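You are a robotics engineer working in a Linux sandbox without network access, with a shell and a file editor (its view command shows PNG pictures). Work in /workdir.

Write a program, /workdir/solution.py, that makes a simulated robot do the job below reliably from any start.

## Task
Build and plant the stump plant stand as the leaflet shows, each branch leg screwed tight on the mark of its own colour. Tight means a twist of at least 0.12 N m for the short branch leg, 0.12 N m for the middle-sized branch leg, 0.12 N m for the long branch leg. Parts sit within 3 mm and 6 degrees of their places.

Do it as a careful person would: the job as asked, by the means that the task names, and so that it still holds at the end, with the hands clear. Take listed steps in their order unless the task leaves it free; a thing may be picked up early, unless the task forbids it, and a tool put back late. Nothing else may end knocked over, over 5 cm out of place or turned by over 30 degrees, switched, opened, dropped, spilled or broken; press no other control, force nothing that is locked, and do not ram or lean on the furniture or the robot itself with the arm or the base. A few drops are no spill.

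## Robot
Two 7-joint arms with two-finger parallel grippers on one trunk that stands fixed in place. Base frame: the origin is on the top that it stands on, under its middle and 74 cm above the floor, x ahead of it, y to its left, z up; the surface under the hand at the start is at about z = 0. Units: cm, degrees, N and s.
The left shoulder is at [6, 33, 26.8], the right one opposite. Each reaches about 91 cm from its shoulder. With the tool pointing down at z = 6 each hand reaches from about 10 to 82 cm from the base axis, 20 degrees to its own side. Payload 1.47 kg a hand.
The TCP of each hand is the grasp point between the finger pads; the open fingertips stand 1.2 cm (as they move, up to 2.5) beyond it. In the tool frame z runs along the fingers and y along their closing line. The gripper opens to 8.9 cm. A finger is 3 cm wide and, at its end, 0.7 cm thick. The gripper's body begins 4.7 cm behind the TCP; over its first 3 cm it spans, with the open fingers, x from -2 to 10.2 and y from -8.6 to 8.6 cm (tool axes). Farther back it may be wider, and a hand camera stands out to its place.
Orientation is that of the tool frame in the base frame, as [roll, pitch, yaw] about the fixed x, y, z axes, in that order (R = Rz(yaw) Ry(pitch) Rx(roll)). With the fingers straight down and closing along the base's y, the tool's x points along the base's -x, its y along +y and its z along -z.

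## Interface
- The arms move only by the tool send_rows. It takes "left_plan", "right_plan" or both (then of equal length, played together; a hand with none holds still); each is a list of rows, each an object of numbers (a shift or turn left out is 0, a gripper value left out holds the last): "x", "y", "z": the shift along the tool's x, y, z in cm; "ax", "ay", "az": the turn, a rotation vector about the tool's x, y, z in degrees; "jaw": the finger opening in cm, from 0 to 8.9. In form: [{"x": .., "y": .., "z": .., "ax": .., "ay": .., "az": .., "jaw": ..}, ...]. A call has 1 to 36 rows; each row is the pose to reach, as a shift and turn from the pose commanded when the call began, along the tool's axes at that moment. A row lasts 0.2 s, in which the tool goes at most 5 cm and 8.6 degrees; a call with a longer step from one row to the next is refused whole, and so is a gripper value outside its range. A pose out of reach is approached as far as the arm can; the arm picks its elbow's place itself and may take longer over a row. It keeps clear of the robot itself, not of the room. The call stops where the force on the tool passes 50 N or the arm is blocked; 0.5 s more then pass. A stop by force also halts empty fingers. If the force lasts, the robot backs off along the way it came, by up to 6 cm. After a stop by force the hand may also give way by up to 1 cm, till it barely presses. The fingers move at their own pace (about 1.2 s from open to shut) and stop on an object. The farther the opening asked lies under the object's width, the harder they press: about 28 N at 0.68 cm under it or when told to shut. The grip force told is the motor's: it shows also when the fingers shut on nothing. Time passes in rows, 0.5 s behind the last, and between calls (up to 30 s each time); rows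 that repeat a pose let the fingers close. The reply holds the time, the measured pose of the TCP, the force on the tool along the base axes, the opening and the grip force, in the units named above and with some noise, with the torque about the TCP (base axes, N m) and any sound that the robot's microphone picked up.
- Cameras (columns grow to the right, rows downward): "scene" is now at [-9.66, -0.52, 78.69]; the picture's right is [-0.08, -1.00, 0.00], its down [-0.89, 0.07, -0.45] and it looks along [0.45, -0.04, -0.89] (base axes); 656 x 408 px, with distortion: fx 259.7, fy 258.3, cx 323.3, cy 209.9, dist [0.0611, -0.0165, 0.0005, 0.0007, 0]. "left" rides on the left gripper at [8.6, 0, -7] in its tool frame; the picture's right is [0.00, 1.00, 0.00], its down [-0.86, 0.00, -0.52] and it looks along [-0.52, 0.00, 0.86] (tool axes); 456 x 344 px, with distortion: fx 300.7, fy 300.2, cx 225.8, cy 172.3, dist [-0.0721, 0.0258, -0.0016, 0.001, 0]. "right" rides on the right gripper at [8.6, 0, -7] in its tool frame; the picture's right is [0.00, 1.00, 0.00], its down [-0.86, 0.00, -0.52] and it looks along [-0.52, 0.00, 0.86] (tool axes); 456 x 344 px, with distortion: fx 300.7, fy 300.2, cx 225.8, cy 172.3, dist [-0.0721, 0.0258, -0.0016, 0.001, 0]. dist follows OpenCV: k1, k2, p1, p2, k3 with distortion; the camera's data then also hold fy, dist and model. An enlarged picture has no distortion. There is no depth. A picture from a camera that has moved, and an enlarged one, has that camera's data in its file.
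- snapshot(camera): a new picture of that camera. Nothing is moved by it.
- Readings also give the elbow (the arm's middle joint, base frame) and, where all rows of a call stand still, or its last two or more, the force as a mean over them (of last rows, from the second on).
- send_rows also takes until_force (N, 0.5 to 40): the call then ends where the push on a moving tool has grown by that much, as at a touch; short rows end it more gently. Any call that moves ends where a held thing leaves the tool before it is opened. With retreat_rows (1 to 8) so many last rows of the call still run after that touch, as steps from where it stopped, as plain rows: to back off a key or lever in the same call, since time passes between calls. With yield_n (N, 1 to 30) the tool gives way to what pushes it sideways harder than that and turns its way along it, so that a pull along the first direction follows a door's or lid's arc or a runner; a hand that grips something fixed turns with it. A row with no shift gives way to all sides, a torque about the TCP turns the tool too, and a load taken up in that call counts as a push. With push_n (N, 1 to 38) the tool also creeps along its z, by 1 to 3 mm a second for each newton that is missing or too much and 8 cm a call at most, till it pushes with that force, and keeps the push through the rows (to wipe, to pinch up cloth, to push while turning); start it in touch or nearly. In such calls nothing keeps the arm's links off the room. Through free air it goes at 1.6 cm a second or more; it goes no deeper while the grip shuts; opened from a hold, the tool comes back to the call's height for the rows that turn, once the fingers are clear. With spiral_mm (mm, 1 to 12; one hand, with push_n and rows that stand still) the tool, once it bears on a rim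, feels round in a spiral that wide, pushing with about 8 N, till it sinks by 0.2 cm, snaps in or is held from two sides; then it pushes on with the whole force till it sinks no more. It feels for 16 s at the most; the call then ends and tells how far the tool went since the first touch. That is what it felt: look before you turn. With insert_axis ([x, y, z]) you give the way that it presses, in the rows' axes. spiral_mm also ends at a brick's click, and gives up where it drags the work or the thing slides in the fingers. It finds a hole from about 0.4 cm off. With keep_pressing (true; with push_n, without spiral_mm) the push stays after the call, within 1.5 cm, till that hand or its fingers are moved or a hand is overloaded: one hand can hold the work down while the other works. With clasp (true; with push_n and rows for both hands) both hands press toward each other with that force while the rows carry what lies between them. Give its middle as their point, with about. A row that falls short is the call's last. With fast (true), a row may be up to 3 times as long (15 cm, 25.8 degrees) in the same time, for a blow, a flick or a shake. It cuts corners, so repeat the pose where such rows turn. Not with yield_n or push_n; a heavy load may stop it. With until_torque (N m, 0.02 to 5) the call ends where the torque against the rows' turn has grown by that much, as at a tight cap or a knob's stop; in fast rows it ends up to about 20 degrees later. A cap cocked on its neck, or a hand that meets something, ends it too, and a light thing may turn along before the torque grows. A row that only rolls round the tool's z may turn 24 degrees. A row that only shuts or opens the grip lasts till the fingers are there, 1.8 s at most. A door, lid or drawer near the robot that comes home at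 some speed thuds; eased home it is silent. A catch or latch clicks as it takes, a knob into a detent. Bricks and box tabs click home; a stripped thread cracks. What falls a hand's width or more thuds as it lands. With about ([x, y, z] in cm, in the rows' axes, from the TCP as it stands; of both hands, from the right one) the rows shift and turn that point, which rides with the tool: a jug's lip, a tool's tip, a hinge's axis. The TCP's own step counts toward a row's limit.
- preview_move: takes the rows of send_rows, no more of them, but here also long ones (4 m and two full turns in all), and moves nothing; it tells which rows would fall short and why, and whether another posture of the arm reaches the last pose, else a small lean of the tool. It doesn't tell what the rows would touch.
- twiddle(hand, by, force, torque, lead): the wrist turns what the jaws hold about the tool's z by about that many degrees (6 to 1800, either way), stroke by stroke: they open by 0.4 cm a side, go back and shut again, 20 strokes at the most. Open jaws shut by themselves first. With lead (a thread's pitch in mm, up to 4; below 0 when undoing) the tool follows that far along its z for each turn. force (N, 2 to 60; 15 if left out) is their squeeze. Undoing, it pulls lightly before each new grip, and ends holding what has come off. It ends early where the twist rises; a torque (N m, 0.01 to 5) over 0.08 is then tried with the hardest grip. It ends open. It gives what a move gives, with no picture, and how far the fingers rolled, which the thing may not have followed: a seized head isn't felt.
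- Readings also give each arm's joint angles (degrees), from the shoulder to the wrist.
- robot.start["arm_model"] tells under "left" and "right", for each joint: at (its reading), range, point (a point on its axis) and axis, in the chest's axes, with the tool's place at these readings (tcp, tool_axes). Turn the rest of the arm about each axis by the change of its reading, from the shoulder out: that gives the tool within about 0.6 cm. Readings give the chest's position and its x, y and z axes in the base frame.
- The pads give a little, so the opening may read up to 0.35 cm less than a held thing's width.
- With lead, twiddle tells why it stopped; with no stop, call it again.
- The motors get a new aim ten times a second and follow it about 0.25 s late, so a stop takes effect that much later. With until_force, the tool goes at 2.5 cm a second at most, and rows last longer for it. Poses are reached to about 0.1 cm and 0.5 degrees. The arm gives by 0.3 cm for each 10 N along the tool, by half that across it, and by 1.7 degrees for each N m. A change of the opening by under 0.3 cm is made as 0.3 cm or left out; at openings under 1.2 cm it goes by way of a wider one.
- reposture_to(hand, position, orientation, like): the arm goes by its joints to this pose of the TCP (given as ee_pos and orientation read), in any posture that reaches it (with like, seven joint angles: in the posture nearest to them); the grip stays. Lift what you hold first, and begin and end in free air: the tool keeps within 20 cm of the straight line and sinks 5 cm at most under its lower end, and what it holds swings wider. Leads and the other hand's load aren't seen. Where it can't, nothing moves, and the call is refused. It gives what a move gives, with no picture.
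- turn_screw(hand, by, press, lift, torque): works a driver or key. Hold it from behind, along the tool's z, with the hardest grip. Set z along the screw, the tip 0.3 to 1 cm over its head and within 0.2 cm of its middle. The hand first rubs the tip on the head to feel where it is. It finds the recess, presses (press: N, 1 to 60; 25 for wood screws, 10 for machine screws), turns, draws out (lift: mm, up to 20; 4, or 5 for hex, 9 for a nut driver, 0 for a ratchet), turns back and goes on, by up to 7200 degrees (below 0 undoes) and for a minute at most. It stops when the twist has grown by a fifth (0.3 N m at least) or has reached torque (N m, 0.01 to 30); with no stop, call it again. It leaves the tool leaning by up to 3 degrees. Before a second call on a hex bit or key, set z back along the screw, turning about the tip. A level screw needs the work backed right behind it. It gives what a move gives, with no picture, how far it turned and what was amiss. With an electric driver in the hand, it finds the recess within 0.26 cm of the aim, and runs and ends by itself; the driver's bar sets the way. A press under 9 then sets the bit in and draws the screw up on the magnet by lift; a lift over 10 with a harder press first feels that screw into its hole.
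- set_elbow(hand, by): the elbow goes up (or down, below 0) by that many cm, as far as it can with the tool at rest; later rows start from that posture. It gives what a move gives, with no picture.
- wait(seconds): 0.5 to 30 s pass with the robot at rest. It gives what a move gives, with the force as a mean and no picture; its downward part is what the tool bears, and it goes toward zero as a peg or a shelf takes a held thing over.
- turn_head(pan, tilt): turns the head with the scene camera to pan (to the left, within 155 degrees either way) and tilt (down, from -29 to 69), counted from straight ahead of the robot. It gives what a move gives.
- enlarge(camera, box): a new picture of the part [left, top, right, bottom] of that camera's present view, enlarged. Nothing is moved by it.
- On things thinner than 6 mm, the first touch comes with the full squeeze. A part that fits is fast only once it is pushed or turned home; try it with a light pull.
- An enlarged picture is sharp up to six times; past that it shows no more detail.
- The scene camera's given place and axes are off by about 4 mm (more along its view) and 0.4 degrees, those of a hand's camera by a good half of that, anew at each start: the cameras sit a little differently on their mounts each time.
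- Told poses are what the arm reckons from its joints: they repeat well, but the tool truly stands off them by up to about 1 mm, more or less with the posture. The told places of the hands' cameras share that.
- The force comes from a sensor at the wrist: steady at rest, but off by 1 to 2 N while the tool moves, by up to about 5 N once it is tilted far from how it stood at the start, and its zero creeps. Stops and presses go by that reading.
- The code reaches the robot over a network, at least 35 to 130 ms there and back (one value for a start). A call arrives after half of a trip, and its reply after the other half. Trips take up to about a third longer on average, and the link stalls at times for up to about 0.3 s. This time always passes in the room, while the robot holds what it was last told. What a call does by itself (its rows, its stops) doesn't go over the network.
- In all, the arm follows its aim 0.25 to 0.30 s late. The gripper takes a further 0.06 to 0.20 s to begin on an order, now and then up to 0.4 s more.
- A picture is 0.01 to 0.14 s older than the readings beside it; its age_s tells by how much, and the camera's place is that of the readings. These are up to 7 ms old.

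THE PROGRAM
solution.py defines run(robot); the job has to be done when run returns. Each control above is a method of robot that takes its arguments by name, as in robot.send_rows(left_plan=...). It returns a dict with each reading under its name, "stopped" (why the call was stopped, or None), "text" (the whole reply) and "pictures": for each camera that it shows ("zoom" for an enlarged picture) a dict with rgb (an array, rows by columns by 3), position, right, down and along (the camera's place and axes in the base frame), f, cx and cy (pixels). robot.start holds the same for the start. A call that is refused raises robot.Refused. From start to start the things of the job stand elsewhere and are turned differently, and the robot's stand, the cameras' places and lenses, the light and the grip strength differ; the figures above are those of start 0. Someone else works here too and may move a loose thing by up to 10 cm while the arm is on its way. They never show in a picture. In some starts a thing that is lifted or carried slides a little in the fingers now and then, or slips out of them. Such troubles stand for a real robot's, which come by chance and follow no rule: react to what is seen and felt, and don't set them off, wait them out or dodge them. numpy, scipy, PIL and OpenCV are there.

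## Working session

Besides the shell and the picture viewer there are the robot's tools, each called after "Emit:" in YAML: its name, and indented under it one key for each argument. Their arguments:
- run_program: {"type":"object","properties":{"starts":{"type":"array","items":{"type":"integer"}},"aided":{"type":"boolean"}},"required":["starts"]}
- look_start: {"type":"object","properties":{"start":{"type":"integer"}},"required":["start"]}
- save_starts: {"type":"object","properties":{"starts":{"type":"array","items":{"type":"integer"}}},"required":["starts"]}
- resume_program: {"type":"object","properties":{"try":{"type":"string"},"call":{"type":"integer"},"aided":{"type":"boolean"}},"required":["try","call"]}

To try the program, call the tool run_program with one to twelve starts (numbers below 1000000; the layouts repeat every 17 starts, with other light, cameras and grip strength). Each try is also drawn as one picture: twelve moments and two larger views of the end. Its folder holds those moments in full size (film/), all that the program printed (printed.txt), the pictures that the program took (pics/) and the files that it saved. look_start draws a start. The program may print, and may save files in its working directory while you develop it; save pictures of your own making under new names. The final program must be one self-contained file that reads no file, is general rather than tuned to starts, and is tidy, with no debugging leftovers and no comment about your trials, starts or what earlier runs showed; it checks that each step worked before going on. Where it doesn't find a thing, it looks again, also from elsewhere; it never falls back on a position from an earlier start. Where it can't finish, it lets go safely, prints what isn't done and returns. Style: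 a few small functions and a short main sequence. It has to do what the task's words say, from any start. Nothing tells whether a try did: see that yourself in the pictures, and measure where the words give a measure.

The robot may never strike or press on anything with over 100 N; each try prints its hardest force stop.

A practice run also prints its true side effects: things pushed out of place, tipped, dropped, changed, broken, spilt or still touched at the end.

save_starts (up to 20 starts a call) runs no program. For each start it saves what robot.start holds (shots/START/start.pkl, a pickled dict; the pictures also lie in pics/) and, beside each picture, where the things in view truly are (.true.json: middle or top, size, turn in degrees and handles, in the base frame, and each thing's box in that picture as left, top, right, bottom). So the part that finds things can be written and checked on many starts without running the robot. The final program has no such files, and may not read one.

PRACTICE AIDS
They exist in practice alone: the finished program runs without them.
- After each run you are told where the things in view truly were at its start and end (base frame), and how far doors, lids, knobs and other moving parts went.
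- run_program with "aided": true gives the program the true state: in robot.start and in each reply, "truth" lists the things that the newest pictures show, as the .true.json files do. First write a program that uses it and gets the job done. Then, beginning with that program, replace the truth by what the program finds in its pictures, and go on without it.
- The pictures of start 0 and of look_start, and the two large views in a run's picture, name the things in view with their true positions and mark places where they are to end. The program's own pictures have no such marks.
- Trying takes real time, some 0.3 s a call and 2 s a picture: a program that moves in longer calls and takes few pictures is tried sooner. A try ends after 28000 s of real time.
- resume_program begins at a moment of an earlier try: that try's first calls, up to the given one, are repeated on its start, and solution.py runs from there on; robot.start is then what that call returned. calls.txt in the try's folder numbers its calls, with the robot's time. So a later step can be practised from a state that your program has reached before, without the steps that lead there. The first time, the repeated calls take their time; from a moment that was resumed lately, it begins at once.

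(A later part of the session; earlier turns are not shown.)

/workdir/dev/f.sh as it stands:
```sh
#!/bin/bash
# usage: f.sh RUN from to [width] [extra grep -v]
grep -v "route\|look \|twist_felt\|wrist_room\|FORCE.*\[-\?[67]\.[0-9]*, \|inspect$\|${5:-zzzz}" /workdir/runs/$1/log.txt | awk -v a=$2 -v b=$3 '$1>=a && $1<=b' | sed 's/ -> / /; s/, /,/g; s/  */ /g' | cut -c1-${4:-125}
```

```bash
cd /workdir && dev/f.sh 031_start64 490 545 150 | head -20; echo; dev/f.sh 031_start65 600 900 150 "survey" | head -30; grep -c twist_felt runs/031_start65/log.txt;  awk '$1>640 && $1<930' runs/031_start65/log.txt | grep "twist_felt\|wrist_room" | awk '{print $1,$4,$5}' | tr '\n' '|' | cut -c1-1500; echo; grep -h "##" runs/031_start74/log.txt | cut -c10-80 | sort | uniq -c | sort -rn | head -5
```

```text
 492.4 ## The middle leg is tight.
 492.4 pick_up long leg 0.66 [19,17] z1.2 right cost 0.7 tilt -0 w 3.7
 494.5 scrutinise long leg 0.52 [20,17] z1.2 
 508.8 close_on seeming [0.02,0.01,0.04] [-0.62,0.0] 
 510.1 pick_up w 2.2
 510.1 mount right blue 0
 512.6 load moved [0.0,0.0,0.0] [0.0,0.0] w 2.16 
 512.6 locate_stand True [41.89,-8.21,17.61] 
 516.5 touch_down 2.69 off [0.03,0.02] [-0.3,0.6,0.2]
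 517.2 caught True 15.21 [3.2,3.5,-3.6]
 517.2 thread_on True [0.0,0.0,2.69] [3.2,3.5,-3.6]
 521.1 release long leg 0.60 [37,-7] z7.7 tilt 1
 521.1 ## The long leg sits over the blue mark.
 521.1 tighten blue
 523.2 locate_stand True [41.89,-8.22,17.89] 

 603.6 caught False 13.47 [-0.4,-0.1,-0.7]
 603.6 thread_on False [-0.02,0.08,0.98] [-0.4,-0.1,-0.7]
 604.9 ## Setback: the long leg did not find its seat.
 604.9 mount right blue 0
 607.2 load moved [0.02,-0.0,-0.02] [-0.14,-0.0] w 2.2 
 607.2 locate_stand True [32.09,-22.56,56.76] 
 615.2 touch_down 0.42 off [-0.03,-0.03] [-0.4,-0.3,-0.2]
 616.5 bear_down 12.91 [-2.9,-0.7,4.7]
 623.7 caught False 13.36 [0.0,-0.2,-0.9]
 628.2 touch_down 0.43 off [-0.05,-0.03] [-0.7,-0.2,0.1]
 630.6 feel_for_stud [-0.04,-0.02,0.42] [-3.8,-4.5,3.5]
 631.8 bear_down 12.91 [-3.2,-4.1,2.0]
 633.5 caught True 12.91 [-1.2,-2.7,-3.7]
 633.5 thread_on True [-0.03,-0.01,0.42] [-1.2,-2.7,-3.7]
 635.9 release long leg 0.60 [28,-25] z5.4 tilt -0
 635.9 ## The long leg sits over the blue mark.
 635.9 tighten blue
 638.0 locate_stand True [31.98,-22.58,56.79] 
 866.3 ## Setback: the long leg does not get tight.
 876.5 follow_leaflet [59.1,8.16,-44.15]
 876.5 locate_stand True [32.66,-23.04,56.17] 
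 876.5 tighten blue
 891.6 locate_stand True [31.81,-22.58,55.62] 
67
642.6 (-25.0, 310.0)|647.4 0.01 q7|654.4 (-280.0, 55.0)|661.3 0.0 q7|668.7 (-320.0, 15.0)|674.5 0.0 q7|681.1 (0.0, 10.0)|685.6 0.02 q7|688.9 (0.0, 10.0)|691.8 0.01 q7|695.2 (0.0, 10.0)|698.2 0.01 q7|701.8 (0.0, 10.0)|704.7 0.0 q7|708.1 (0.0, 10.0)|711.0 0.01 q7|714.5 (0.0, 10.0)|717.4 0.01 q7|720.8 (0.0, 10.0)|723.7 0.01 q7|727.1 (0.0, 10.0)|730.1 0.0 q7|733.5 (0.0, 10.0)|736.4 0.01 q7|739.8 (0.0, 10.0)|742.8 0.0 q7|746.2 (0.0, 10.0)|749.1 0.0 q7|752.7 (0.0, 10.0)|757.2 0.0 q7|760.7 (0.0, 10.0)|763.6 0.0 q7|767.3 (0.0, 10.0)|770.2 0.0 q7|773.6 (0.0, 10.0)|776.5 0.0 q7|780.0 (0.0, 10.0)|782.9 0.0 q7|786.3 (-325.0, 10.0)|792.1 0.0 q7|799.5 (0.0, 10.0)|804.1 -0.01 q7|807.5 (0.0, 10.0)|811.3 0.0 q7|814.7 (0.0, 10.0)|817.6 -0.01 q7|821.0 (0.0, 10.0)|823.9 -0.01 q7|827.3 (0.0, 10.0)|830.3 -0.01 q7|833.7 (0.0, 10.0)|837.4 -0.01 q7|840.8 (0.0, 10.0)|843.7 0.0 q7|847.1 (0.0, 10.0)|850.1 -0.01 q7|853.6 (0.0, 10.0)|856.5 0.0 q7|860.0 (0.0, 10.0)|862.9 -0.01 q7|876.5 (-95.0, 235.0)|876.5 (-320.0, 10.0)|876.5 (-215.0, 115.0)|876.5 (-125.0, 205.0)|876.5 (-170.0, 160.0)|876.5 (-95.0, 235.0)|876.5 (-305.0, 25.0)|876.5 (-245.0, 85.0)|897.3 (-215.0, 115.0)|902.0 -0.01 q7|906.6 -0.09 q7|908.8 0.11 q7|910.8 0.14 q7|912.8 0.14 q7|914.8 0.17 q7|917.0 0.19 q7|919.0 0.16 q7|921.0 0.19 q7|923.0 0.32 q7|

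     27  Setback: the middle leg did not find its seat.
     24  Setback: the short leg did not find its seat.
      4  Setback: the fingers missed the leg.
      1  The short leg sits over the red mark.
      1  The short leg is tight.
```

```bash
cd /workdir; wc -l src/*.py; ls /tmp/src_029; cat src/g_task.py
```

```text
   77 src/a_head.py
  153 src/b_shapes.py
   30 src/c_colours.py
  254 src/c_vision.py
  123 src/d_arm.py
  310 src/e_scene.py
  281 src/f_robot.py
  753 src/g_task.py
 1981 total
a_head.py
b_shapes.py
c_colours.py
c_vision.py
d_arm.py
e_scene.py
f_robot.py
g_task.py


# ---------------------------------------------------------------- looking for things

AHEAD = -8


def cheapest(plans):
    return min(filter(None, plans), key=lambda plan: plan.cost + 1.5 * plan.hand.parked, default=None)


def view(hands, target, distance, yaws, tilts):
    """A picture of a point by the hand that gets there most easily, or None if none does."""
    plan = cheapest(hand.plan_view(target, distance, yaws, tilts) for hand in hands)
    with contextlib.suppress(Changed):
        if plan and plan.cost < 50:
            plan.hand.travel(plan)
            return plan.hand.look()
    return None


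def locate_stand(scene, picture, others=(), but=None):
    """Bring the stand's pose up to date from a picture; tells whether it shows there."""
    stand = scene.stand(but)
    for reach, angles in ((0.2, [0]), (2, [0, -8, 8]), (12, range(-45, 46, 15))):
        score, seen = best_match([stand.turned((0, 0, angle)) for angle in angles], picture, reach)
        if reach > 2:
            score, seen = best_match([seen.turned((0, 0, angle)) for angle in (0, -6, 6)], picture, 1.5)
        found = fit(seen, others, [picture], (0.3, 0.3, 0, 0, 0, 3), reach=0.5)
        if found.share > 0.55 and score > LIKELY:
            scene.stump.pose = found.pose
            return True
    return False


def survey(cell):
    """Look over the whole table with the head, the arms out of the way."""
    scene = cell.scene
    for hand in cell.hands:
        hand.park()
    scene.follow_leaflet(cell.overview(AHEAD))
    doubted, scene.unseen = scene.unseen, scene.spots(3, 2)
    picture = cell.close_overview()
    if scene.stump:
        locate_stand(scene, picture)
    scene.take_in(picture)
    scene.unseen = np.unique(np.vstack([doubted, scene.unseen]), axis=0)


def peer(cell):
    """Look with a hand at the part of the table that is most worth a look; False once all has been seen."""
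    scene = cell.scene
    scene.unseen = scene.unseen[scene.unseen[:, 0] > 0]
    if not len(scene.unseen):
        return False
    focus = scene.focus
    if focus is None:
        focus = np.median([thing.middle() for thing in scene.things() + scene.furniture[:1]], 0)
    nearby = (norm(scene.unseen[:, None] - scene.unseen, axis=2) < 9).sum(1)
    under = norm(scene.unseen[:, None] - [(0, 0, 0), *(hand.arm.base for hand in cell.hands)], axis=2).min(1)
    spot = scene.unseen[np.argmax(np.sqrt(nearby) - norm(scene.unseen - focus, axis=1) / 7 - 9 * (under < 8))]
    scene.unseen = scene.unseen[norm(scene.unseen - spot, axis=1) > 5]
    if picture := view(cell.hands, spot, 42, range(0, 360, 30), (-25, 0, 20)):
        scene.take_in(picture)
    return True


def search(cell, kind):
    """The most promising thing of a kind; looks further and further, all over the table, till one shows well."""
    scene = cell.scene

    def promise(thing):
        return min(thing.trust, 0.6) - thing.setbacks / 30

    def rank(thing):
        return promise(thing) + (thing.trust - thing.setbacks) / 5 + thing.bottom() / 20

    for looks in range(60):
        found = [thing for thing in scene.loose if thing.kind == kind and promise(thing) > CERTAIN - looks / 25]
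        if found:
            return max(found, key=rank)
        if cell.out_of_time():
            break
        if not peer(cell):
            survey(cell)
            scene.unseen = scene.spots(3, 2)
    raise Setback(f'the {kind} was not found')


def get_bearings(cell):
    scene = cell.scene
    for hand in cell.hands:
        hand.move(lifted(hand.pose, max(0, 40 - hand.pose[2, 3])))
    for hand in cell.hands:
        hand.park()
    scene.furnish([cell.overview(pan) for pan in (50, -60, AHEAD)])
    survey(cell)
    for looks in range(40):
        if not scene.stump or looks < 4 and any(map(scene.missing, STOCK)):
            peer(cell)
    if not scene.stump:
        raise Setback('the stump is nowhere to be seen')


def calibrate(hand):
    """Find how the camera sits on the hand, from views of the stand from several sides."""
    scene, pictures = hand.scene, []
    top = max(part.middle()[2] for part in scene.built())
    for turn, distance in zip(range(0, 360, 90), (32, 22, 28, 22)):
        target = placed(scene.stump.pose, (0, 0, top / 2 + 3))
        if picture := view([hand], target, distance + top / 2, turn + np.arange(-30, 31, 15), (-15, 0)):
            if not locate_stand(scene, picture):
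                raise Setback('the stand is not where it was')
            pictures.append(picture)
    if len(pictures) > 1:
        found = fit(scene.stand(), [], pictures, (1, 1, 0, 0, 0, 3, 0.2, 0.2, 0.3, 0.2, 0.2, 0.2), reach=0.8)
        if found.share < 0.5:
            raise Setback('the views of the stand disagree')
        scene.stump.pose, hand.mount = found.pose, hand.mount @ found.mount
        for picture in pictures:
            picture.pose = picture.pose @ found.mount
            scene.take_in(picture)
    hand.calibrated = True


def examine(scene, picture, thing):
    """Take in a close picture of a loose thing and its neighbours; raises if it does not lie there as expected."""
    leaning = lean(thing.pose)
    scene.loose = [other for other in scene.loose if not (alike(other, thing) and apart(other.pose, thing.pose) < 2)]
    scene.review(picture)
    seen = scene.scrutinise(thing, picture)
    thing.pose, thing.trust, thing.error = seen.pose, seen.trust, seen.error
    if seen.trust > LIKELY:
        for double in [other for other in scene.loose if alike(other, thing)]:
            scene.lose(double)
        scene.loose.append(thing)
    else:
        scene.lose(thing)
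    scene.discover(picture)
    if seen.trust <= LIKELY or abs(lean(thing.pose) - leaning) > 8:
        raise Changed(f'the {thing.kind} does not lie as it seemed to')


# ---------------------------------------------------------------- picking up and setting down

# How a kind is held: the height of the grip on its axis, how far the fingertips reach past that and its width there;
# and the leans at which it may be let go of, best first. Flat things that lean less than a right angle drop upright.
Grip = namedtuple('Grip', 'height depth width leans')
FLAT, POT, PLANT, LEG = (0, 50, 62, 72, 180), (0, 76, 95, 180), (0, 85), (0, 90)
GRIPS = {'short leg': Grip(2, 1, 2.2, LEG), 'middle leg': Grip(3.6, 1, 2.2, LEG), 'long leg': Grip(6, 1, 2.2, LEG),
         'slice': Grip(1.1, 0.7, 5.8, FLAT), 'saucer': Grip(1.1, 0.6, 5.1, FLAT),
         **dict.fromkeys(('orange pot', 'blue pot', 'yellow pot'), Grip(3.5, 1.1, 4.75, POT)),
         'rosette': Grip(4.5, 0.6, 3.7, PLANT), 'barrel cactus': Grip(4.8, 0.8, 3.4, PLANT),
         'column cactus': Grip(5.6, 1, 2.1, PLANT)}
PLAY, NARROW_PLAY = 1.5, 0.6
TILTS = (0, -20, 20, -33, 33, -50, 50)
AROUND = range(0, 360, 15)


def grasp_pose(thing, yaw, tilt, shallower=0):
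    """The tool's pose for holding a thing, with the fingers' corners clear of what it lies on and of its foot."""
    grip, tip = GRIPS[thing.kind], fingertip(GRIPS[thing.kind].width)
    across = placed(spin(-yaw), thing.pose[:3, 1])
    bank = (heading(across[1:]) + 90) % 180 - 90 if thing.kind == 'slice' else 0
    pose = hand_pose(placed(thing.pose, (0, 0, grip.height)), yaw, tilt, bank)
    pose = pose @ frame((-np.clip(tilt / 35, -1, 1) * 0.9, 0, grip.depth - tip))
    corners = list(itertools.product((-1.55, 1.55), (-grip.width / 2 - 1.4, grip.width / 2 + 1.4), [tip]))
    for up in [np.array([0, 0, 1])] + [thing.pose[:3, 2]] * int(45 < lean(thing.pose) < 135):
        pose = frame(up * max(0, (thing.points() @ up).min() + 0.3 - (placed(pose, corners) @ up).min())) @ pose
    return lifted(pose, shallower)


def grasp_yaws(thing):
    if thing.kind == 'slice':
        return heading(thing.pose[:, 1]) + np.array([90, 270])
    return heading(thing.pose[:, 2]) + np.array([0, 180]) if aslant(thing) else np.array(AROUND)


def from_above(pose, back=0, height=7):
    """The way down to a pose, from a hover that stands back so that the camera sees ahead of the fingers."""
    ahead = pose[:3, 0] * (1, 1, 0)
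    return [frame(-back * ahead / norm(ahead)) @ lifted(pose, height), lifted(pose, height / 2), pose]


def plan_grasp(hand, thing, yaws, tilt):
    """A grasp with well opened fingers or, where there is no room for that, with a narrow and shallow one."""
    for play, shallower, cost in ((PLAY, 0, 0), (NARROW_PLAY, 0.4 * (abs(tilt) < 10), 4)):
        approaches = [from_above(grasp_pose(thing, yaw, tilt, shallower)) for yaw in yaws]
        plan = hand.plan(np.array(approaches), cost + abs(tilt) / 20, GRIPS[thing.kind].width + play,
                         hand.scene.things(but=thing), least=0.15 - 0.15 * min(thing.setbacks, 3) * (play < PLAY))
        if plan:
            return plan
    return None


def plan_placing(hand, held, goals, costs=0):
    """A plan that brings a thing, held like this, down on one of the goals."""
    approaches = [from_above(goal @ inv(held.pose), back=3) for goal in goals]
    return hand.plan(np.array(approaches), costs, GRIPS[held.kind].width + PLAY, hand.scene.things(),
                     least=0.15 - 0.1 * min(hand.cell.tries, 4))


def free_spots(scene, near, takers):
    """Bare spots that one of the takers reaches well, those near a point and with the most room first."""
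    spots = scene.spots(4, 11)
    reached = np.any([np.abs(norm(spots - hand.arm.base, axis=1) - 49) < 18 for hand in takers], 0)
    spots = spots[reached & (spots[:, 0] > 10)]
    room = gaps(np.c_[spots + (0, 0, 2), np.full(len(spots), 8)][:, None], scene.things() + scene.furniture) + 8
    room = np.min([room, *(norm(spots - hand.arm.base, axis=1) - 12 for hand in takers[0].cell.hands),
                   norm(spots[:, None] - scene.unseen, axis=2).min(1, initial=99) + 6.5], 0)
    order = np.argsort(norm(spots - near, axis=1) - 5 * room)
    return spots[order[room[order] > 6]]


def plan_setting_down(hand, held, spots):
    """A plan that puts a held thing on one of the first spots, as upright as the grasp allows.

    A thing that has to stay lying gets room beyond its top, for the grasp that will stand it up.
    """
    scene, upright = hand.scene, heading(-held.pose[2::-2, 2])
    for rank, leaning in enumerate(GRIPS[held.kind].leans):
        thing = held.at(hand_pose((0, 0, 0), 0, upright - np.sign(upright) * leaning) @ held.pose)
        posture = frame(-np.array([*thing.middle()[:2], thing.bottom()])) @ thing.pose
        body = carried((posture @ inv(held.pose))[None], BODY_BALLS)[0]
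        for first in range(0, min(len(spots), 60), 20) if (body[:, 2] - body[:, 3]).min() > 0.15 else ():
            goals = np.array([frame(spot, (0, 0, yaw)) @ posture
                              for spot in spots[first:first + 20] for yaw in range(0, 360, 40)])
            beyond = carried(goals, np.array([(0, 0, 12, 8), (0, 0, 20, 8)])) + [(0, 0, 10, 0), (0, 0, 18, 0)]
            cramped = (4 - gaps(beyond, scene.things() + scene.furniture)) * (75 < leaning < 180)
            costs = np.arange(len(goals)) // 9 / 12 + (11 + 3 * hand.cell.tries) * rank + abs(upright) / 30 + cramped
            if plan := plan_placing(hand, held, goals, costs):
                return plan
    return None


def plan_relay(cell, thing, takers):
    """The grasp by either hand after which a thing can best be put down where one of the takers can lift it."""
    spots, yaws, best = free_spots(cell.scene, thing.middle(), takers), grasp_yaws(thing), None
    grasps = [plan_grasp(hand, thing, some, tilt) for hand in cell.hands for tilt in TILTS
              for some in (yaws[:, None] if len(yaws) == 2 else [yaws])]
    for plan in sorted(filter(None, grasps), key=lambda plan: plan.cost):
        if not best or plan.cost + 2 < best.cost:
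            onward = plan_setting_down(plan.hand, thing.at(inv(plan.poses[-1]) @ thing.pose), spots)
            best = cheapest([best, onward and plan._replace(cost=plan.cost + onward.cost)])
    return best


def sight_load(hand, picture, held):
    """A held thing as a picture shows it near the given pose in the tool's frame."""
    slack = (0.2, 0.02, 0.5, 0, 2, 2 * (held.kind == 'slice'))
    found = fit(held.at(hand.pose @ held.pose), [], [picture], slack, hand.pose, 0.6)
    return held.at(inv(hand.pose) @ found.pose if found.share > 0.4 else held.pose)


def close_on(hand, thing):
    """Shut the fingers on a thing, and note how it sits and how it looks between them."""
    grip, pose = GRIPS[thing.kind], inv(hand.pose) @ thing.pose
    hand.grip(0)
    if abs(hand.width - grip.width) > 1.2:
        raise Setback(f'the fingers missed the {thing.kind}')
    hand.scene.loose.remove(thing)
    hand.held = thing.at(frame((0, -placed(pose, (0, 0, grip.height))[1], 0)) @ pose)
    hand.held_width, hand.seeming = hand.width, sight_load(hand, hand.look(), hand.held)


def caught(hand):
    """Whether the held leg resists a pull that grows in steps too small to lift the stump."""
    for _ in range(9):
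        hand.move(lifted(hand.pose, 0.08))
        if hand.reading('ft_force')[2] < -3.5:
            return True
    return False


def lift_off(hand, by=7):
    """Raise the held thing, unless it is a leg whose thread has caught on a stud: that one is let go of."""
    scene, thing = hand.scene, hand.load()
    for mark, stud in STUDS.items():
        if 'leg' in thing.kind and norm((scene.stump.pose @ stud - thing.pose)[:3, 3]) < 1.5 and caught(hand):
            release(hand, (mark, LEG_LAYER) if thing.kind in COLUMNS[mark] else None)
            raise Setback(f'the {thing.kind} has already caught on a stud')
    hand.move(lifted(hand.pose, by), 2.5)


def pick_up(thing, plan):
    hand = plan.hand
    hand.travel(plan)
    examine(hand.scene, hand.look(), thing)
    tilt, yaw = heading(-plan.poses[-1][2, 2::-2]), heading(plan.poses[-1][:, 1]) + 90
    yaws = [other for other in grasp_yaws(thing) if abs((other - yaw + 180) % 360 - 180) < 25]
    plan = yaws and plan_grasp(hand, thing, yaws, tilt)
    if not plan or apart(plan.poses[0], hand.pose) > 3 or np.abs(plan.joints - hand.joints).max() > 40:
        raise Changed(f'the {thing.kind} needs another grasp')
    hand.move(plan.poses[0], jaw=plan.width)
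    hand.grip(plan.width)
    work = plan.poses[-1]
    hand.move(work, 0.5, until_force=5)
    if norm(hand.pose[:3, 3] - work[:3, 3]) > 0.45:
        raise Setback(f'the fingers did not get down to the {thing.kind}')
    hand.centre(lifted(work, max(0, hand.pose[2, 3] - work[2, 3] - 0.1)))
    close_on(hand, thing)
    lift_off(hand)


def check_load(hand, picture):
    """Bring the pose of the held thing up to date if it has slid down or back, or turned between the fingers."""
    seen = sight_load(hand, picture, hand.seeming)
< truncated lines 326-420 >
...thing and other.kind in GRIPS and apart(other.pose, thing.pose) < 12:
            if plan := plan_relay(cell, other, takers):
                return other, plan, False
    return None


def spins(kind, goal):
    return [goal @ spin(angle) for angle in ((0, 180) if kind == 'slice' else AROUND)]


def fetch(cell, kind, seat):
    """Get a thing of this kind upright into a hand that can put it on its seat, and give that hand."""
    scene, model = cell.scene, Thing(kind, np.eye(4))
    held = model.at(inv(grasp_pose(model, 0, 0)))
    for attempt in range(12):
        wanted = search(cell, kind)
        cell.tries += attempt > 2
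        takers = [hand for hand in cell.hands if plan_placing(hand, held, spins(kind, scene.stump.pose @ seat))]
        if not takers:
            raise Setback(f'neither hand can bring the {kind} to its place')
        try:
            stubborn = wanted.setbacks % 3 == 2
            if stubborn or not (choice := choose(cell, wanted, takers)):
                wanted.setbacks += 1
                if stubborn:
                    shove(cell, wanted, takers)
                continue
            thing, plan, direct = choice
            pick_up(thing, plan)
        except Changed:
            wanted.setbacks += attempt > 3
            continue
        except Setback:
            wanted.setbacks += 1
            raise
        if direct and abs(plan.hand.width - GRIPS[kind].width) < 0.5:
            return plan.hand
        set_down(plan.hand, takers)
    wanted.setbacks += 1
    raise Setback(f'the {kind} keeps getting away')


# ---------------------------------------------------------------- building

COLUMNS = {'red': ('short leg', 'slice', 'saucer', 'orange pot', 'rosette'),
           'yellow': ('middle leg', 'slice', 'saucer', 'blue pot', 'barrel cactus'),
           'blue': ('long leg', 'slice', 'saucer', 'yellow pot', 'column cactus')}
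# For each layer: how high its part hangs when it misses its seat, how high it may stay once it has found it,
# and how far off the middle it may seem to be.
Layer = namedtuple('Layer', 'missed seated off')
LEG_LAYER, SLICE_LAYER, SAUCER_LAYER, POT_LAYER, PLANT_LAYER = range(5)
LAYERS = {LEG_LAYER: Layer(0.8, 0.6, 0.5), SLICE_LAYER: Layer(1.05, 0.45, 0.35), SAUCER_LAYER: Layer(0.4, 0.2, 0.28),
          POT_LAYER: Layer(1.05, 0.5, 0.17), PLANT_LAYER: Layer(1.05, 0.6, 0.6)}
TIGHT = 0.2


def seat_of(mark, layer):
    """Where a layer's part belongs over a mark, in the stump's frame; slices lie along the stump's rim."""
    leg = Thing(COLUMNS[mark][0], np.eye(4)).height - 1.05
    return STUDS[mark] @ frame((0, 0, sum((leg, 1.6, 0.55, 0.55)[:layer])), (0, 0, 90))


def level(hand, goal):
    """The tool's pose, turned no further than needed, that has the held thing upright on a goal."""
    angle = heading((inv(goal) @ hand.load().pose)[:, 0])
    return goal @ spin(180 * round(angle / 180) if hand.held.kind == 'slice' else angle) @ inv(hand.held.pose)


def feel_for_stud(hand, work):
    """Rub the held leg round in a widening spiral until it sinks or sticks, so lightly that the stump stays put."""
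    sunk = hand.pose[2, 3] - 0.2
    for first in range(1, 40, 3):
        turn = np.arange(first, first + 3) ** 0.5 * 3.4
        spiral = np.c_[np.cos(turn), np.sin(turn), 0 * turn] * turn[:, None] / 55
        hand.send([{'x': x, 'y': y} for x, y, _ in placed(inv(hand.pose) @ work, spiral).tolist()], push_n=3)
        if hand.pose[2, 3] < sunk or norm(hand.reading('ft_force')[:2]) > 5:
            return


def bear_down(hand):
    hand.send([{}] * 3, push_n=3)


def thread_on(hand, work):
    """Set the held leg on its stud; tells whether its thread has caught."""
    limits = LAYERS[LEG_LAYER]
    height = touch_down(hand, work, limits.missed + 0.3)
    if height < limits.seated:
        bear_down(hand)
        if caught(hand):
            return True
        height = touch_down(hand, work, hand.pose[2, 3] - work[2, 3])
    if height < limits.missed + 0.4:
        feel_for_stud(hand, work)
        bear_down(hand)
    return caught(hand)


def sink(hand, work, layer):
    """Lower the held part on to its seat; tells whether it got there. Nothing is rubbed on a slice: it would turn."""
    limits = LAYERS[layer]
    if limits.seated < touch_down(hand, work, limits.missed + 0.3) < limits.missed + 0.4 and layer == SLICE_LAYER:
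        hand.send([{}] * 2, push_n=4, spiral_mm=4)
    seated = -0.9 < hand.pose[2, 3] - work[2, 3] < limits.seated
    if seated:
        bear_down(hand)
    return seated


def locate_seat(scene, picture, mark, layer, others=()):
    """Where a picture shows that a part belongs, by the whole stand and by the part under it; None if it does not."""
    if not locate_stand(scene, picture, others, but=(mark, layer)):
        return None
    goal = scene.stump.pose @ seat_of(mark, layer)
    if layer > LEG_LAYER:
        under, rest = scene.part(mark, layer - 1), scene.stand(but=(mark, layer - 1))
        found = fit(under, [rest, *others], [picture], (0.2, 0.2, 0, 0, 0, 2), reach=0.4)
        goal[:2, 3] += (found.pose - under.pose)[:2, 3] / 2 * (found.share > 0.4)
    return goal


def mount(hand, mark, layer):
    """Put the held part on its seat and let go; a leg is checked by a pull, the other parts by eye."""
    scene, kind = hand.scene, hand.held.kind
    plan = plan_placing(hand, hand.held, spins(kind, scene.stump.pose @ seat_of(mark, layer)))
    if not plan:
        raise Setback(f'there is no way down to the place of the {kind}')
    hand.travel(plan)
    picture = hand.look()
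    check_load(hand, picture)
    goal = locate_seat(scene, picture, mark, layer, [hand.load()])
    if goal is None:
        raise Setback('the stand is not where it was')
    work = level(hand, goal)
    if apart(work, plan.poses[-1]) > 1.5:
        raise Changed('the stand has moved')
    if not (thread_on(hand, work) if layer == LEG_LAYER else sink(hand, work, layer)):
        hand.move(lifted(hand.pose, 7), 2.5)
        hand.held.setbacks += 1
        raise (Changed if hand.held.setbacks < 3 else Setback)(f'the {kind} did not find its seat')
    release(hand, (mark, layer))
    if layer == LEG_LAYER:
        return
    picture = hand.look()
    if not (sits(scene, picture, mark, layer, goal) or check_seat(scene, picture, mark, layer)):
        scene.unmount(picture, mark)
        raise Changed(f'the {kind} does not sit in its place')
    if misplaced(scene, picture, mark, range(layer)):
        inspect(hand.cell, [mark])


def sits(scene, picture, mark, layer, goal, leeway=0):
    """Whether a picture shows a part at its goal."""
    part = scene.part(mark, layer).at(goal)
    others = [scene.stand(but=(mark, layer)), *scene.loose]
    if layer < scene.top(mark):
        seen = fit(part, others, [picture], (0.3, 0.3, 0, 0, 0, 6 * (layer == SLICE_LAYER)), reach=0.7)
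        shows = seen.share > 0.4
    else:
        seen = track(part, picture, 0.8, others)
        shows = seen.trust > 0.15
    off = twist(inv(goal) @ seen.pose)
    return shows and norm(off[:2]) < LAYERS[layer].off + leeway and abs(off[5]) < 4 + 10 * leeway


def check_seat(scene, picture, mark, layer, leeway=0):
    """Whether a picture shows the stand with a part on its seat."""
    goal = locate_seat(scene, picture, mark, layer, [scene.part(mark, layer)])
    return goal is not None and sits(scene, picture, mark, layer, goal, leeway)


def misplaced(scene, picture, mark, layers):
    """Those of these layers over a mark that a picture shows out of place; covered legs and saucers cannot stray."""
    return [layer for layer in layers if layer in (SLICE_LAYER, POT_LAYER, scene.top(mark))
            and not check_seat(scene, picture, mark, layer, leeway=0.1)]


def confirm(cell, mark):
    """Look at the parts over a mark from up to two sides; if one is out of place, the topmost has to come off."""
    scene, yaws, doubt = cell.scene, np.arange(0, 360, 20), None
    top = scene.top(mark)
    faults, target = range(top + 1), scene.part(mark, top).middle()
    for _ in range(2):
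        if picture := view(cell.hands, target, 23, yaws, (0, -15)):
            if not (faults := misplaced(scene, picture, mark, faults)):
                scene.take_in(picture)
                return True
            yaws, doubt = heading(picture.pose[:3, 3] - target) + np.arange(80, 281, 20), picture
    if doubt:
        part = scene.unmount(doubt, mark)
        print(f'The {COLUMNS[mark][faults[0]]} over the {mark} mark is out of place.')
        if faults[0] < top and part in scene.loose and (plan := plan_relay(cell, part, cell.hands)):
            pick_up(part, plan)
            set_down(plan.hand, cell.hands)
    return not doubt


def inspect(cell, marks=COLUMNS):
    """Strip what stands over these marks down to the parts that still sit on their seats."""
    for mark in marks:
        while cell.scene.top(mark) > LEG_LAYER and not confirm(cell, mark):
            pass


def roll(hand, angle, **options):
    count = int(abs(angle) / 23) + 1
    return hand.send([{'az': angle * k / count} for k in range(1, count + 1)], **options)


def wrist_room(hand, joints, width, things):
    """How far the wrist can roll back and on from a posture."""
    angles = np.arange(-340, 341, 5)
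    joints = joints + np.outer(angles * hand.arm.mirror, np.eye(7)[6])
    gap = hand.clearance(joints, width, things, working=True)
    blocked = angles[(gap < min(0.5, gap[angles == 0][0] - 0.05)) | (np.abs(joints[:, 6]) > hand.arm.high[6] - 2)]
    return float(blocked[blocked < 0].max(initial=-345) + 5), float(blocked[blocked > 0].min(initial=345) - 5)


def twist_felt(hand):
    hand.send([{}] * 3)
    return hand.reading('ft_torque')[2]


def stroke(hand, centre, width, things):
    """Roll the open hand back, grip the leg and turn it on; tells whether the wrist felt that it is tight."""
    back, on = wrist_room(hand, hand.joints, width + PLAY, things)
    roll(hand, back)
    hand.centre(hand_pose(centre, heading(hand.pose[:, 0])))
    zero, start = twist_felt(hand), hand.joints[6]
    hand.grip(0)
    if abs(hand.width - width) > 0.5:
        raise Setback('the fingers missed the leg')
    tight = False
    if roll(hand, on - back - 10, until_torque=0.1):
        for _ in range(12):
            tight = twist_felt(hand) - zero > TIGHT
            if tight or abs(hand.joints[6] - start) > on - back:
                break
            roll(hand, 3)
    hand.let_go()
    return tight


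def plan_turning(hand, leg, yaws, things):
    """A grasp of a leg that costs the less, the longer the strokes are that it leaves room for."""
    approaches = [from_above(grasp_pose(leg, yaw, 0)) for yaw in yaws]
    plan = hand.plan(np.array(approaches), 0, GRIPS[leg.kind].width + PLAY, things)
    if not plan:
        return None
    back, on = wrist_room(hand, hand.arm.postures(plan.poses[-1:], [plan.joints])[0][0], plan.width, things)
    return plan._replace(cost=plan.cost + 1500 / (on - back + 1))


def tighten(cell, mark):
    """Screw a seated leg down, stroke by stroke."""
    scene, leg = cell.scene, cell.scene.part(mark, LEG_LAYER)
    leg.pose, things = lifted(leg.pose, 0.3), scene.loose + [scene.stand(but=(mark, LEG_LAYER))]
    quarters = np.reshape(AROUND, (4, -1))
    plan = cheapest(plan_turning(hand, leg, yaws, things) for hand in cell.hands for yaws in quarters)
    if not plan:
        raise Setback(f'no hand can get at the {leg.kind} to turn it')
    hand = plan.hand
    hand.travel(plan)
    if not locate_stand(scene, hand.look(), [leg], but=(mark, LEG_LAYER)):
        raise Setback('the stand is not where it was')
    work = scene.stump.pose @ inv(things[-1].pose) @ plan.poses[-1]
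    if apart(work, plan.poses[-1]) > 1.5:
        raise Changed('the stand has moved')
    hand.move(lifted(work, 7), jaw=plan.width)
    if hand.move(work, 0.5, until_force=5):
        raise Setback(f'the fingers met something on the way to the {leg.kind}')
    if not any(stroke(hand, work[:3, 3], GRIPS[leg.kind].width, things) for _ in range(30)):
        raise Setback(f'the {leg.kind} does not get tight')
    scene.tight.add(mark)
    hand.move(lifted(hand.pose, 7), 2.5)


def jobs(scene):
    """The marks and layers that are still to do, in the leaflet's order."""
    return [(mark, layer) for layer in LAYERS for mark in COLUMNS
            if (mark, layer) not in scene.mounted or layer == LEG_LAYER and mark not in scene.tight]


def advance(cell):
    """Take the next step of the leaflet."""
    mark, layer = jobs(cell.scene)[0]
    for hand in cell.hands:
        if not hand.calibrated:
            calibrate(hand)
    if (mark, layer) in cell.scene.mounted:
        tighten(cell, mark)
        print(f'The {COLUMNS[mark][layer]} is tight.')
    else:
        holding = [hand for hand in cell.hands if hand.held]
        mount(holding[0] if holding else fetch(cell, COLUMNS[mark][layer], seat_of(mark, layer)), mark, layer)
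        print(f'The {COLUMNS[mark][layer]} sits over the {mark} mark.')
    cell.tries = 0
    if not jobs(cell.scene):
        inspect(cell)


def withdraw(cell):
    """Free the hands gently, put down what they hold and draw them back."""
    for hand in cell.hands:
        if not hand.parked:
            rise = np.clip(32 - hand.pose[2, 3], 0, 7)
            if hand.held:
                lift_off(hand, rise)
                set_down(hand, cell.hands)
            else:
                hand.let_go()
                hand.move(lifted(hand.pose, rise), 1.5)
            hand.park()


def build(cell):
    """Work through the leaflet; after a setback, draw back and look at everything again first."""
    setbacks, shaken = 0, False
    while (shaken or jobs(cell.scene)) and setbacks < 60 and not cell.out_of_time():
        try:
            if not cell.scene.stump:
                get_bearings(cell)
            elif shaken:
                withdraw(cell)
                survey(cell)
                inspect(cell)
            else:
                advance(cell)
            shaken = False
        except Exception as setback:
            print(f'Setback: {setback}.')
            setbacks, shaken = setbacks + 1, shaken or not isinstance(setback, Changed)
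            cell.tries += 1


def stop_safely(cell):
    """Draw the hands back; what one of them cannot put on a bare spot is lowered where it is until it bears."""
    with contextlib.suppress(Setback, cell.robot.Refused):
        withdraw(cell)
    for hand in cell.hands:
        with contextlib.suppress(Setback, cell.robot.Refused):
            if hand.held:
                hand.move(lifted(hand.pose, -hand.load().bottom() - 1), 0.5, until_force=4)
                release(hand)


def run(robot):
    cell = Cell(robot)
    build(cell)
    stop_safely(cell)
    undone = [f'the {COLUMNS[mark][layer]} over the {mark} mark' for mark, layer in jobs(cell.scene)]
    print(f'Not done: {", ".join(undone)}.' if undone else 'The stand is built and planted.')
```

```bash
cd /workdir; diff /tmp/src_029/g_task.py src/g_task.py
```

```text
60c60
<     under = np.min([norm(scene.unseen - hand.arm.base, axis=1) for hand in cell.hands] + [norm(scene.unseen, axis=1)], 0)
---
>     under = norm(scene.unseen[:, None] - [(0, 0, 0), *(hand.arm.base for hand in cell.hands)], axis=2).min(1)
69c69
<     """The most promising thing of a kind; looks further and further, if need be all over the table, till one shows well."""
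---
>     """The most promising thing of a kind; looks further and further, all over the table, till one shows well."""
74a75,77
>     def rank(thing):
>         return promise(thing) + (thing.trust - thing.setbacks) / 5 + thing.bottom() / 20
> 
78c81,83
<             return max(found, key=lambda thing: promise(thing) + (thing.trust - thing.setbacks) / 5 + thing.bottom() / 20)
---
>             return max(found, key=rank)
>         if cell.out_of_time():
>             break
82c87
<     raise Setback(f'the {kind} is nowhere to be seen')
---
>     raise Setback(f'the {kind} was not found')
124c129
<     scene.loose.remove(thing)
---
>     scene.loose = [other for other in scene.loose if not (alike(other, thing) and apart(other.pose, thing.pose) < 2)]
146,147c151,152
<          'slice': Grip(1.1, 0.7, 5.8, FLAT), 'saucer': Grip(1.1, 0.6, 5.1, FLAT), 'orange pot': Grip(3.5, 1.1, 4.75, POT),
<          'blue pot': Grip(3.5, 1.1, 4.75, POT), 'yellow pot': Grip(3.5, 1.1, 4.75, POT),
---
>          'slice': Grip(1.1, 0.7, 5.8, FLAT), 'saucer': Grip(1.1, 0.6, 5.1, FLAT),
>          **dict.fromkeys(('orange pot', 'blue pot', 'yellow pot'), Grip(3.5, 1.1, 4.75, POT)),
260a266,284
> def caught(hand):
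>     """Whether the held leg resists a pull that grows in steps too small to lift the stump."""
>     for _ in range(9):
>         hand.move(lifted(hand.pose, 0.08))
>         if hand.reading('ft_force')[2] < -3.5:
>             return True
>     return False
> 
> 
> def lift_off(hand, by=7):
>     """Raise the held thing, unless it is a leg whose thread has caught on a stud: that one is let go of."""
>     scene, thing = hand.scene, hand.load()
>     for mark, stud in STUDS.items():
>         if 'leg' in thing.kind and norm((scene.stump.pose @ stud - thing.pose)[:3, 3]) < 1.5 and caught(hand):
>             release(hand, (mark, LEG_LAYER) if thing.kind in COLUMNS[mark] else None)
>             raise Setback(f'the {thing.kind} has already caught on a stud')
>     hand.move(lifted(hand.pose, by), 2.5)
> 
> 
278c302
<     hand.move(lifted(hand.pose, 7), 2.5)
---
>     lift_off(hand)
282c306
<     """Bring the pose of the held thing up to date if it has slid along the fingers or turned between them."""
---
>     """Bring the pose of the held thing up to date if it has slid down or back, or turned between the fingers."""
286c310,311
<     change = frame((0, 0, slide * (abs(slide) > 0.15)), (0, 0, turn * (abs(turn) > 1)))
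---
>     way = np.array([0, 0, 1] if slide > 0 else [-sight[0] / sight[2], 0, 0])
>     change = frame(way * slide * (abs(slide) > 0.2), (0, 0, turn * (abs(turn) > 1)))
299,300c324,325
< def release(hand):
<     """Open the fingers and draw them up and away; gives the thing as it was left."""
---
> def release(hand, place=None):
>     """Open the fingers and draw them up and away; gives the thing, now loose or mounted on a mark and layer."""
304c329,332
<     hand.scene.loose.append(thing)
---
>     if place:
>         hand.scene.mounted[place] = thing.at(seat_of(*place))
>     else:
>         hand.scene.loose.append(thing)
326,335c354,370
<     """A plan for pushing a thing a little way into the open with shut fingers."""
<     others, middle, approaches, costs = hand.scene.things(but=thing), thing.middle(), [], []
<     height = (middle[2] if aslant(thing) else thing.bottom() + 0.5) + fingertip(0)
<     for angle, side in itertools.product(range(0, 360, 30), (90, 270)):
<         way = spin(angle)[:3, 0]
<         start = hand_pose((*(middle + way * (((thing.points() - middle) @ way).min() - 2))[:2], height), angle + side)
<         approaches.append([lifted(start, 7), start, frame(4.5 * way) @ start])
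<         room = gaps(thing.shell()[None] + (*4 * way, 0), others + hand.scene.furniture)[0]
<         costs.append(norm(middle + 4 * way - towards) / 2 - 2 * room + 50 * (hand.scene.inland(middle + 4 * way) < 5))
<     return hand.plan(np.array(approaches), costs, 0, others)
---
>     """A plan for pushing a thing a little way into the open with shut fingers, which lean if they have to."""
>     scene, middle, approaches, costs = hand.scene, thing.middle(), [], []
>     others, height = scene.things(but=thing), middle[2] if aslant(thing) else thing.bottom() + 0.5
>     posts = np.vstack([each.balls()[:FIXED_BALLS] for each in hand.cell.hands])
>     for angle, aside in itertools.product(range(0, 360, 30), (0, -2, 2)):
>         course = frame((*middle[:2], 0), (0, 0, angle))
>         way, points = course[:3, 0], placed(inv(course), thing.points())
>         behind = points[np.abs(points[:, 1] - aside) < 2, 0].min(initial=0) - 2
>         pushed = thing.shell()[None] + (*4 * way, 0)
>         room = min(gaps(pushed, others + scene.furniture)[0], ball_gaps(pushed, posts)[0])
>         cost = norm(middle + 4 * way - towards) / 2 - 2 * room + abs(aside) + 50 * (scene.inland(middle + 4 * way) < 5)
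>         for side, tilt in itertools.product((90, 270), TILTS) if room > -1 else ():
>             tip = placed(course, (behind, aside, max(height, 0.3 + abs(tilt) / 40)))
>             start = hand_pose(tip, angle + side, tilt) @ frame((0, 0, -fingertip(0)))
>             approaches.append([start @ frame((0, 0, -7)), start, frame(4.5 * way) @ start])
>             costs.append(cost + abs(tilt) / 15)
>     return hand.plan(np.array(approaches), costs, 0, others) if approaches else None
349c384
<     hand.move(lifted(hand.pose, 7), 2.5)
---
>     hand.move(hand.pose @ frame((0, 0, -7)), 2.5)
417,419c452,454
< LAYERS = [Layer(0.8, 0.6, 0.5), Layer(1.05, 0.45, 0.35), Layer(0.4, 0.2, 0.28), Layer(1.05, 0.5, 0.17),
<           Layer(1.05, 0.6, 0.6)]
< LEG_LAYER, SLICE_LAYER, POT_LAYER = 0, 1, 3
---
> LEG_LAYER, SLICE_LAYER, SAUCER_LAYER, POT_LAYER, PLANT_LAYER = range(5)
> LAYERS = {LEG_LAYER: Layer(0.8, 0.6, 0.5), SLICE_LAYER: Layer(1.05, 0.45, 0.35), SAUCER_LAYER: Layer(0.4, 0.2, 0.28),
>           POT_LAYER: Layer(1.05, 0.5, 0.17), PLANT_LAYER: Layer(1.05, 0.6, 0.6)}
435,436c470,472
< def feel_for_stud(hand, work, seated):
<     """Rub the held leg round in a widening spiral until it sinks, so lightly that the stump stays put."""
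---
> def feel_for_stud(hand, work):
>     """Rub the held leg round in a widening spiral until it sinks or sticks, so lightly that the stump stays put."""
>     sunk = hand.pose[2, 3] - 0.2
438,441c474,497
<         if hand.pose[2, 3] - work[2, 3] > seated:
<             turn = np.arange(first, first + 3) ** 0.5 * 3.4
<             spiral = np.c_[np.cos(turn), np.sin(turn), 0 * turn] * turn[:, None] / 55
<             hand.send([{'x': x, 'y': y} for x, y, _ in placed(inv(hand.pose) @ work, spiral).tolist()], push_n=3)
---
>         turn = np.arange(first, first + 3) ** 0.5 * 3.4
>         spiral = np.c_[np.cos(turn), np.sin(turn), 0 * turn] * turn[:, None] / 55
>         hand.send([{'x': x, 'y': y} for x, y, _ in placed(inv(hand.pose) @ work, spiral).tolist()], push_n=3)
>         if hand.pose[2, 3] < sunk or norm(hand.reading('ft_force')[:2]) > 5:
>             return
> 
> 
> def bear_down(hand):
>     hand.send([{}] * 3, push_n=3)
> 
> 
> def thread_on(hand, work):
>     """Set the held leg on its stud; tells whether its thread has caught."""
>     limits = LAYERS[LEG_LAYER]
>     height = touch_down(hand, work, limits.missed + 0.3)
>     if height < limits.seated:
>         bear_down(hand)
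>         if caught(hand):
>             return True
>         height = touch_down(hand, work, hand.pose[2, 3] - work[2, 3])
>     if height < limits.missed + 0.4:
>         feel_for_stud(hand, work)
>         bear_down(hand)
>     return caught(hand)
445c501
<     """Lower the held part on to its seat; tells whether it got there. Nothing is rubbed on a slice, which would turn."""
---
>     """Lower the held part on to its seat; tells whether it got there. Nothing is rubbed on a slice: it would turn."""
447,452c503,508
<     if limits.seated < touch_down(hand, work, limits.missed + 0.3) < limits.missed + 0.4:
<         if layer == LEG_LAYER:
<             feel_for_stud(hand, work, limits.seated)
<         if layer == SLICE_LAYER:
<             hand.send([{}] * 2, push_n=4, spiral_mm=4)
<     return -0.9 < hand.pose[2, 3] - work[2, 3] < limits.seated
---
>     if limits.seated < touch_down(hand, work, limits.missed + 0.3) < limits.missed + 0.4 and layer == SLICE_LAYER:
>         hand.send([{}] * 2, push_n=4, spiral_mm=4)
>     seated = -0.9 < hand.pose[2, 3] - work[2, 3] < limits.seated
>     if seated:
>         bear_down(hand)
>     return seated
460c516
<     if layer:
---
>     if layer > LEG_LAYER:
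468c524
<     """Put the held part on its seat, let go, and check by eye that it sits there."""
---
>     """Put the held part on its seat and let go; a leg is checked by a pull, the other parts by eye."""
482c538
<     if not sink(hand, work, layer):
---
>     if not (thread_on(hand, work) if layer == LEG_LAYER else sink(hand, work, layer)):
486,489c542,544
<     hand.send([{}] * 3, push_n=3)
<     part = release(hand)
<     scene.loose.remove(part)
<     scene.mounted[mark, layer] = part.at(seat_of(mark, layer))
---
>     release(hand, (mark, layer))
>     if layer == LEG_LAYER:
>         return
499,500c554,555
<     """Whether a picture shows a part at its goal, or a loose leg as far over it as its thread leaves it."""
<     part = scene.part(mark, layer).at(lifted(goal, 0.4 * (mark not in scene.tight)))
---
>     """Whether a picture shows a part at its goal."""
>     part = scene.part(mark, layer).at(goal)
547c602
<         while cell.scene.top(mark) >= (mark in cell.scene.tight) and not confirm(cell, mark):
---
>         while cell.scene.top(mark) > LEG_LAYER and not confirm(cell, mark):
602,604c657,660
<     scene, leg = cell.scene, cell.scene.part(mark, 0)
<     leg.pose, things = lifted(leg.pose, 0.3), scene.loose + [scene.stand(but=(mark, 0))]
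<     plan = cheapest(plan_turning(hand, leg, yaws, things) for hand in cell.hands for yaws in np.reshape(AROUND, (4, -1)))
---
>     scene, leg = cell.scene, cell.scene.part(mark, LEG_LAYER)
>     leg.pose, things = lifted(leg.pose, 0.3), scene.loose + [scene.stand(but=(mark, LEG_LAYER))]
>     quarters = np.reshape(AROUND, (4, -1))
>     plan = cheapest(plan_turning(hand, leg, yaws, things) for hand in cell.hands for yaws in quarters)
609,610c665,666
<     if not check_seat(scene, hand.look(), mark, 0):
<         raise Setback(f'the {leg.kind} does not show on its stud')
---
>     if not locate_stand(scene, hand.look(), [leg], but=(mark, LEG_LAYER)):
>         raise Setback('the stand is not where it was')
625,626c681,682
<     return [(mark, layer) for layer in range(len(LAYERS)) for mark in COLUMNS
<             if (mark, layer) not in scene.mounted or layer == 0 and mark not in scene.tight]
---
>     return [(mark, layer) for layer in LAYERS for mark in COLUMNS
>             if (mark, layer) not in scene.mounted or layer == LEG_LAYER and mark not in scene.tight]
651,653c707
<             if not hand.held:
<                 hand.let_go()
<             hand.move(lifted(hand.pose, np.clip(32 - hand.pose[2, 3], 0, 7)), 1.5)
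---
>             rise = np.clip(32 - hand.pose[2, 3], 0, 7)
654a709
>                 lift_off(hand, rise)
655a711,713
>             else:
>                 hand.let_go()
>                 hand.move(lifted(hand.pose, rise), 1.5)
662c720
<     while (shaken or jobs(cell.scene)) and setbacks < 60 and cell.readings['time_s'] < 7000:
---
>     while (shaken or jobs(cell.scene)) and setbacks < 60 and not cell.out_of_time():
```

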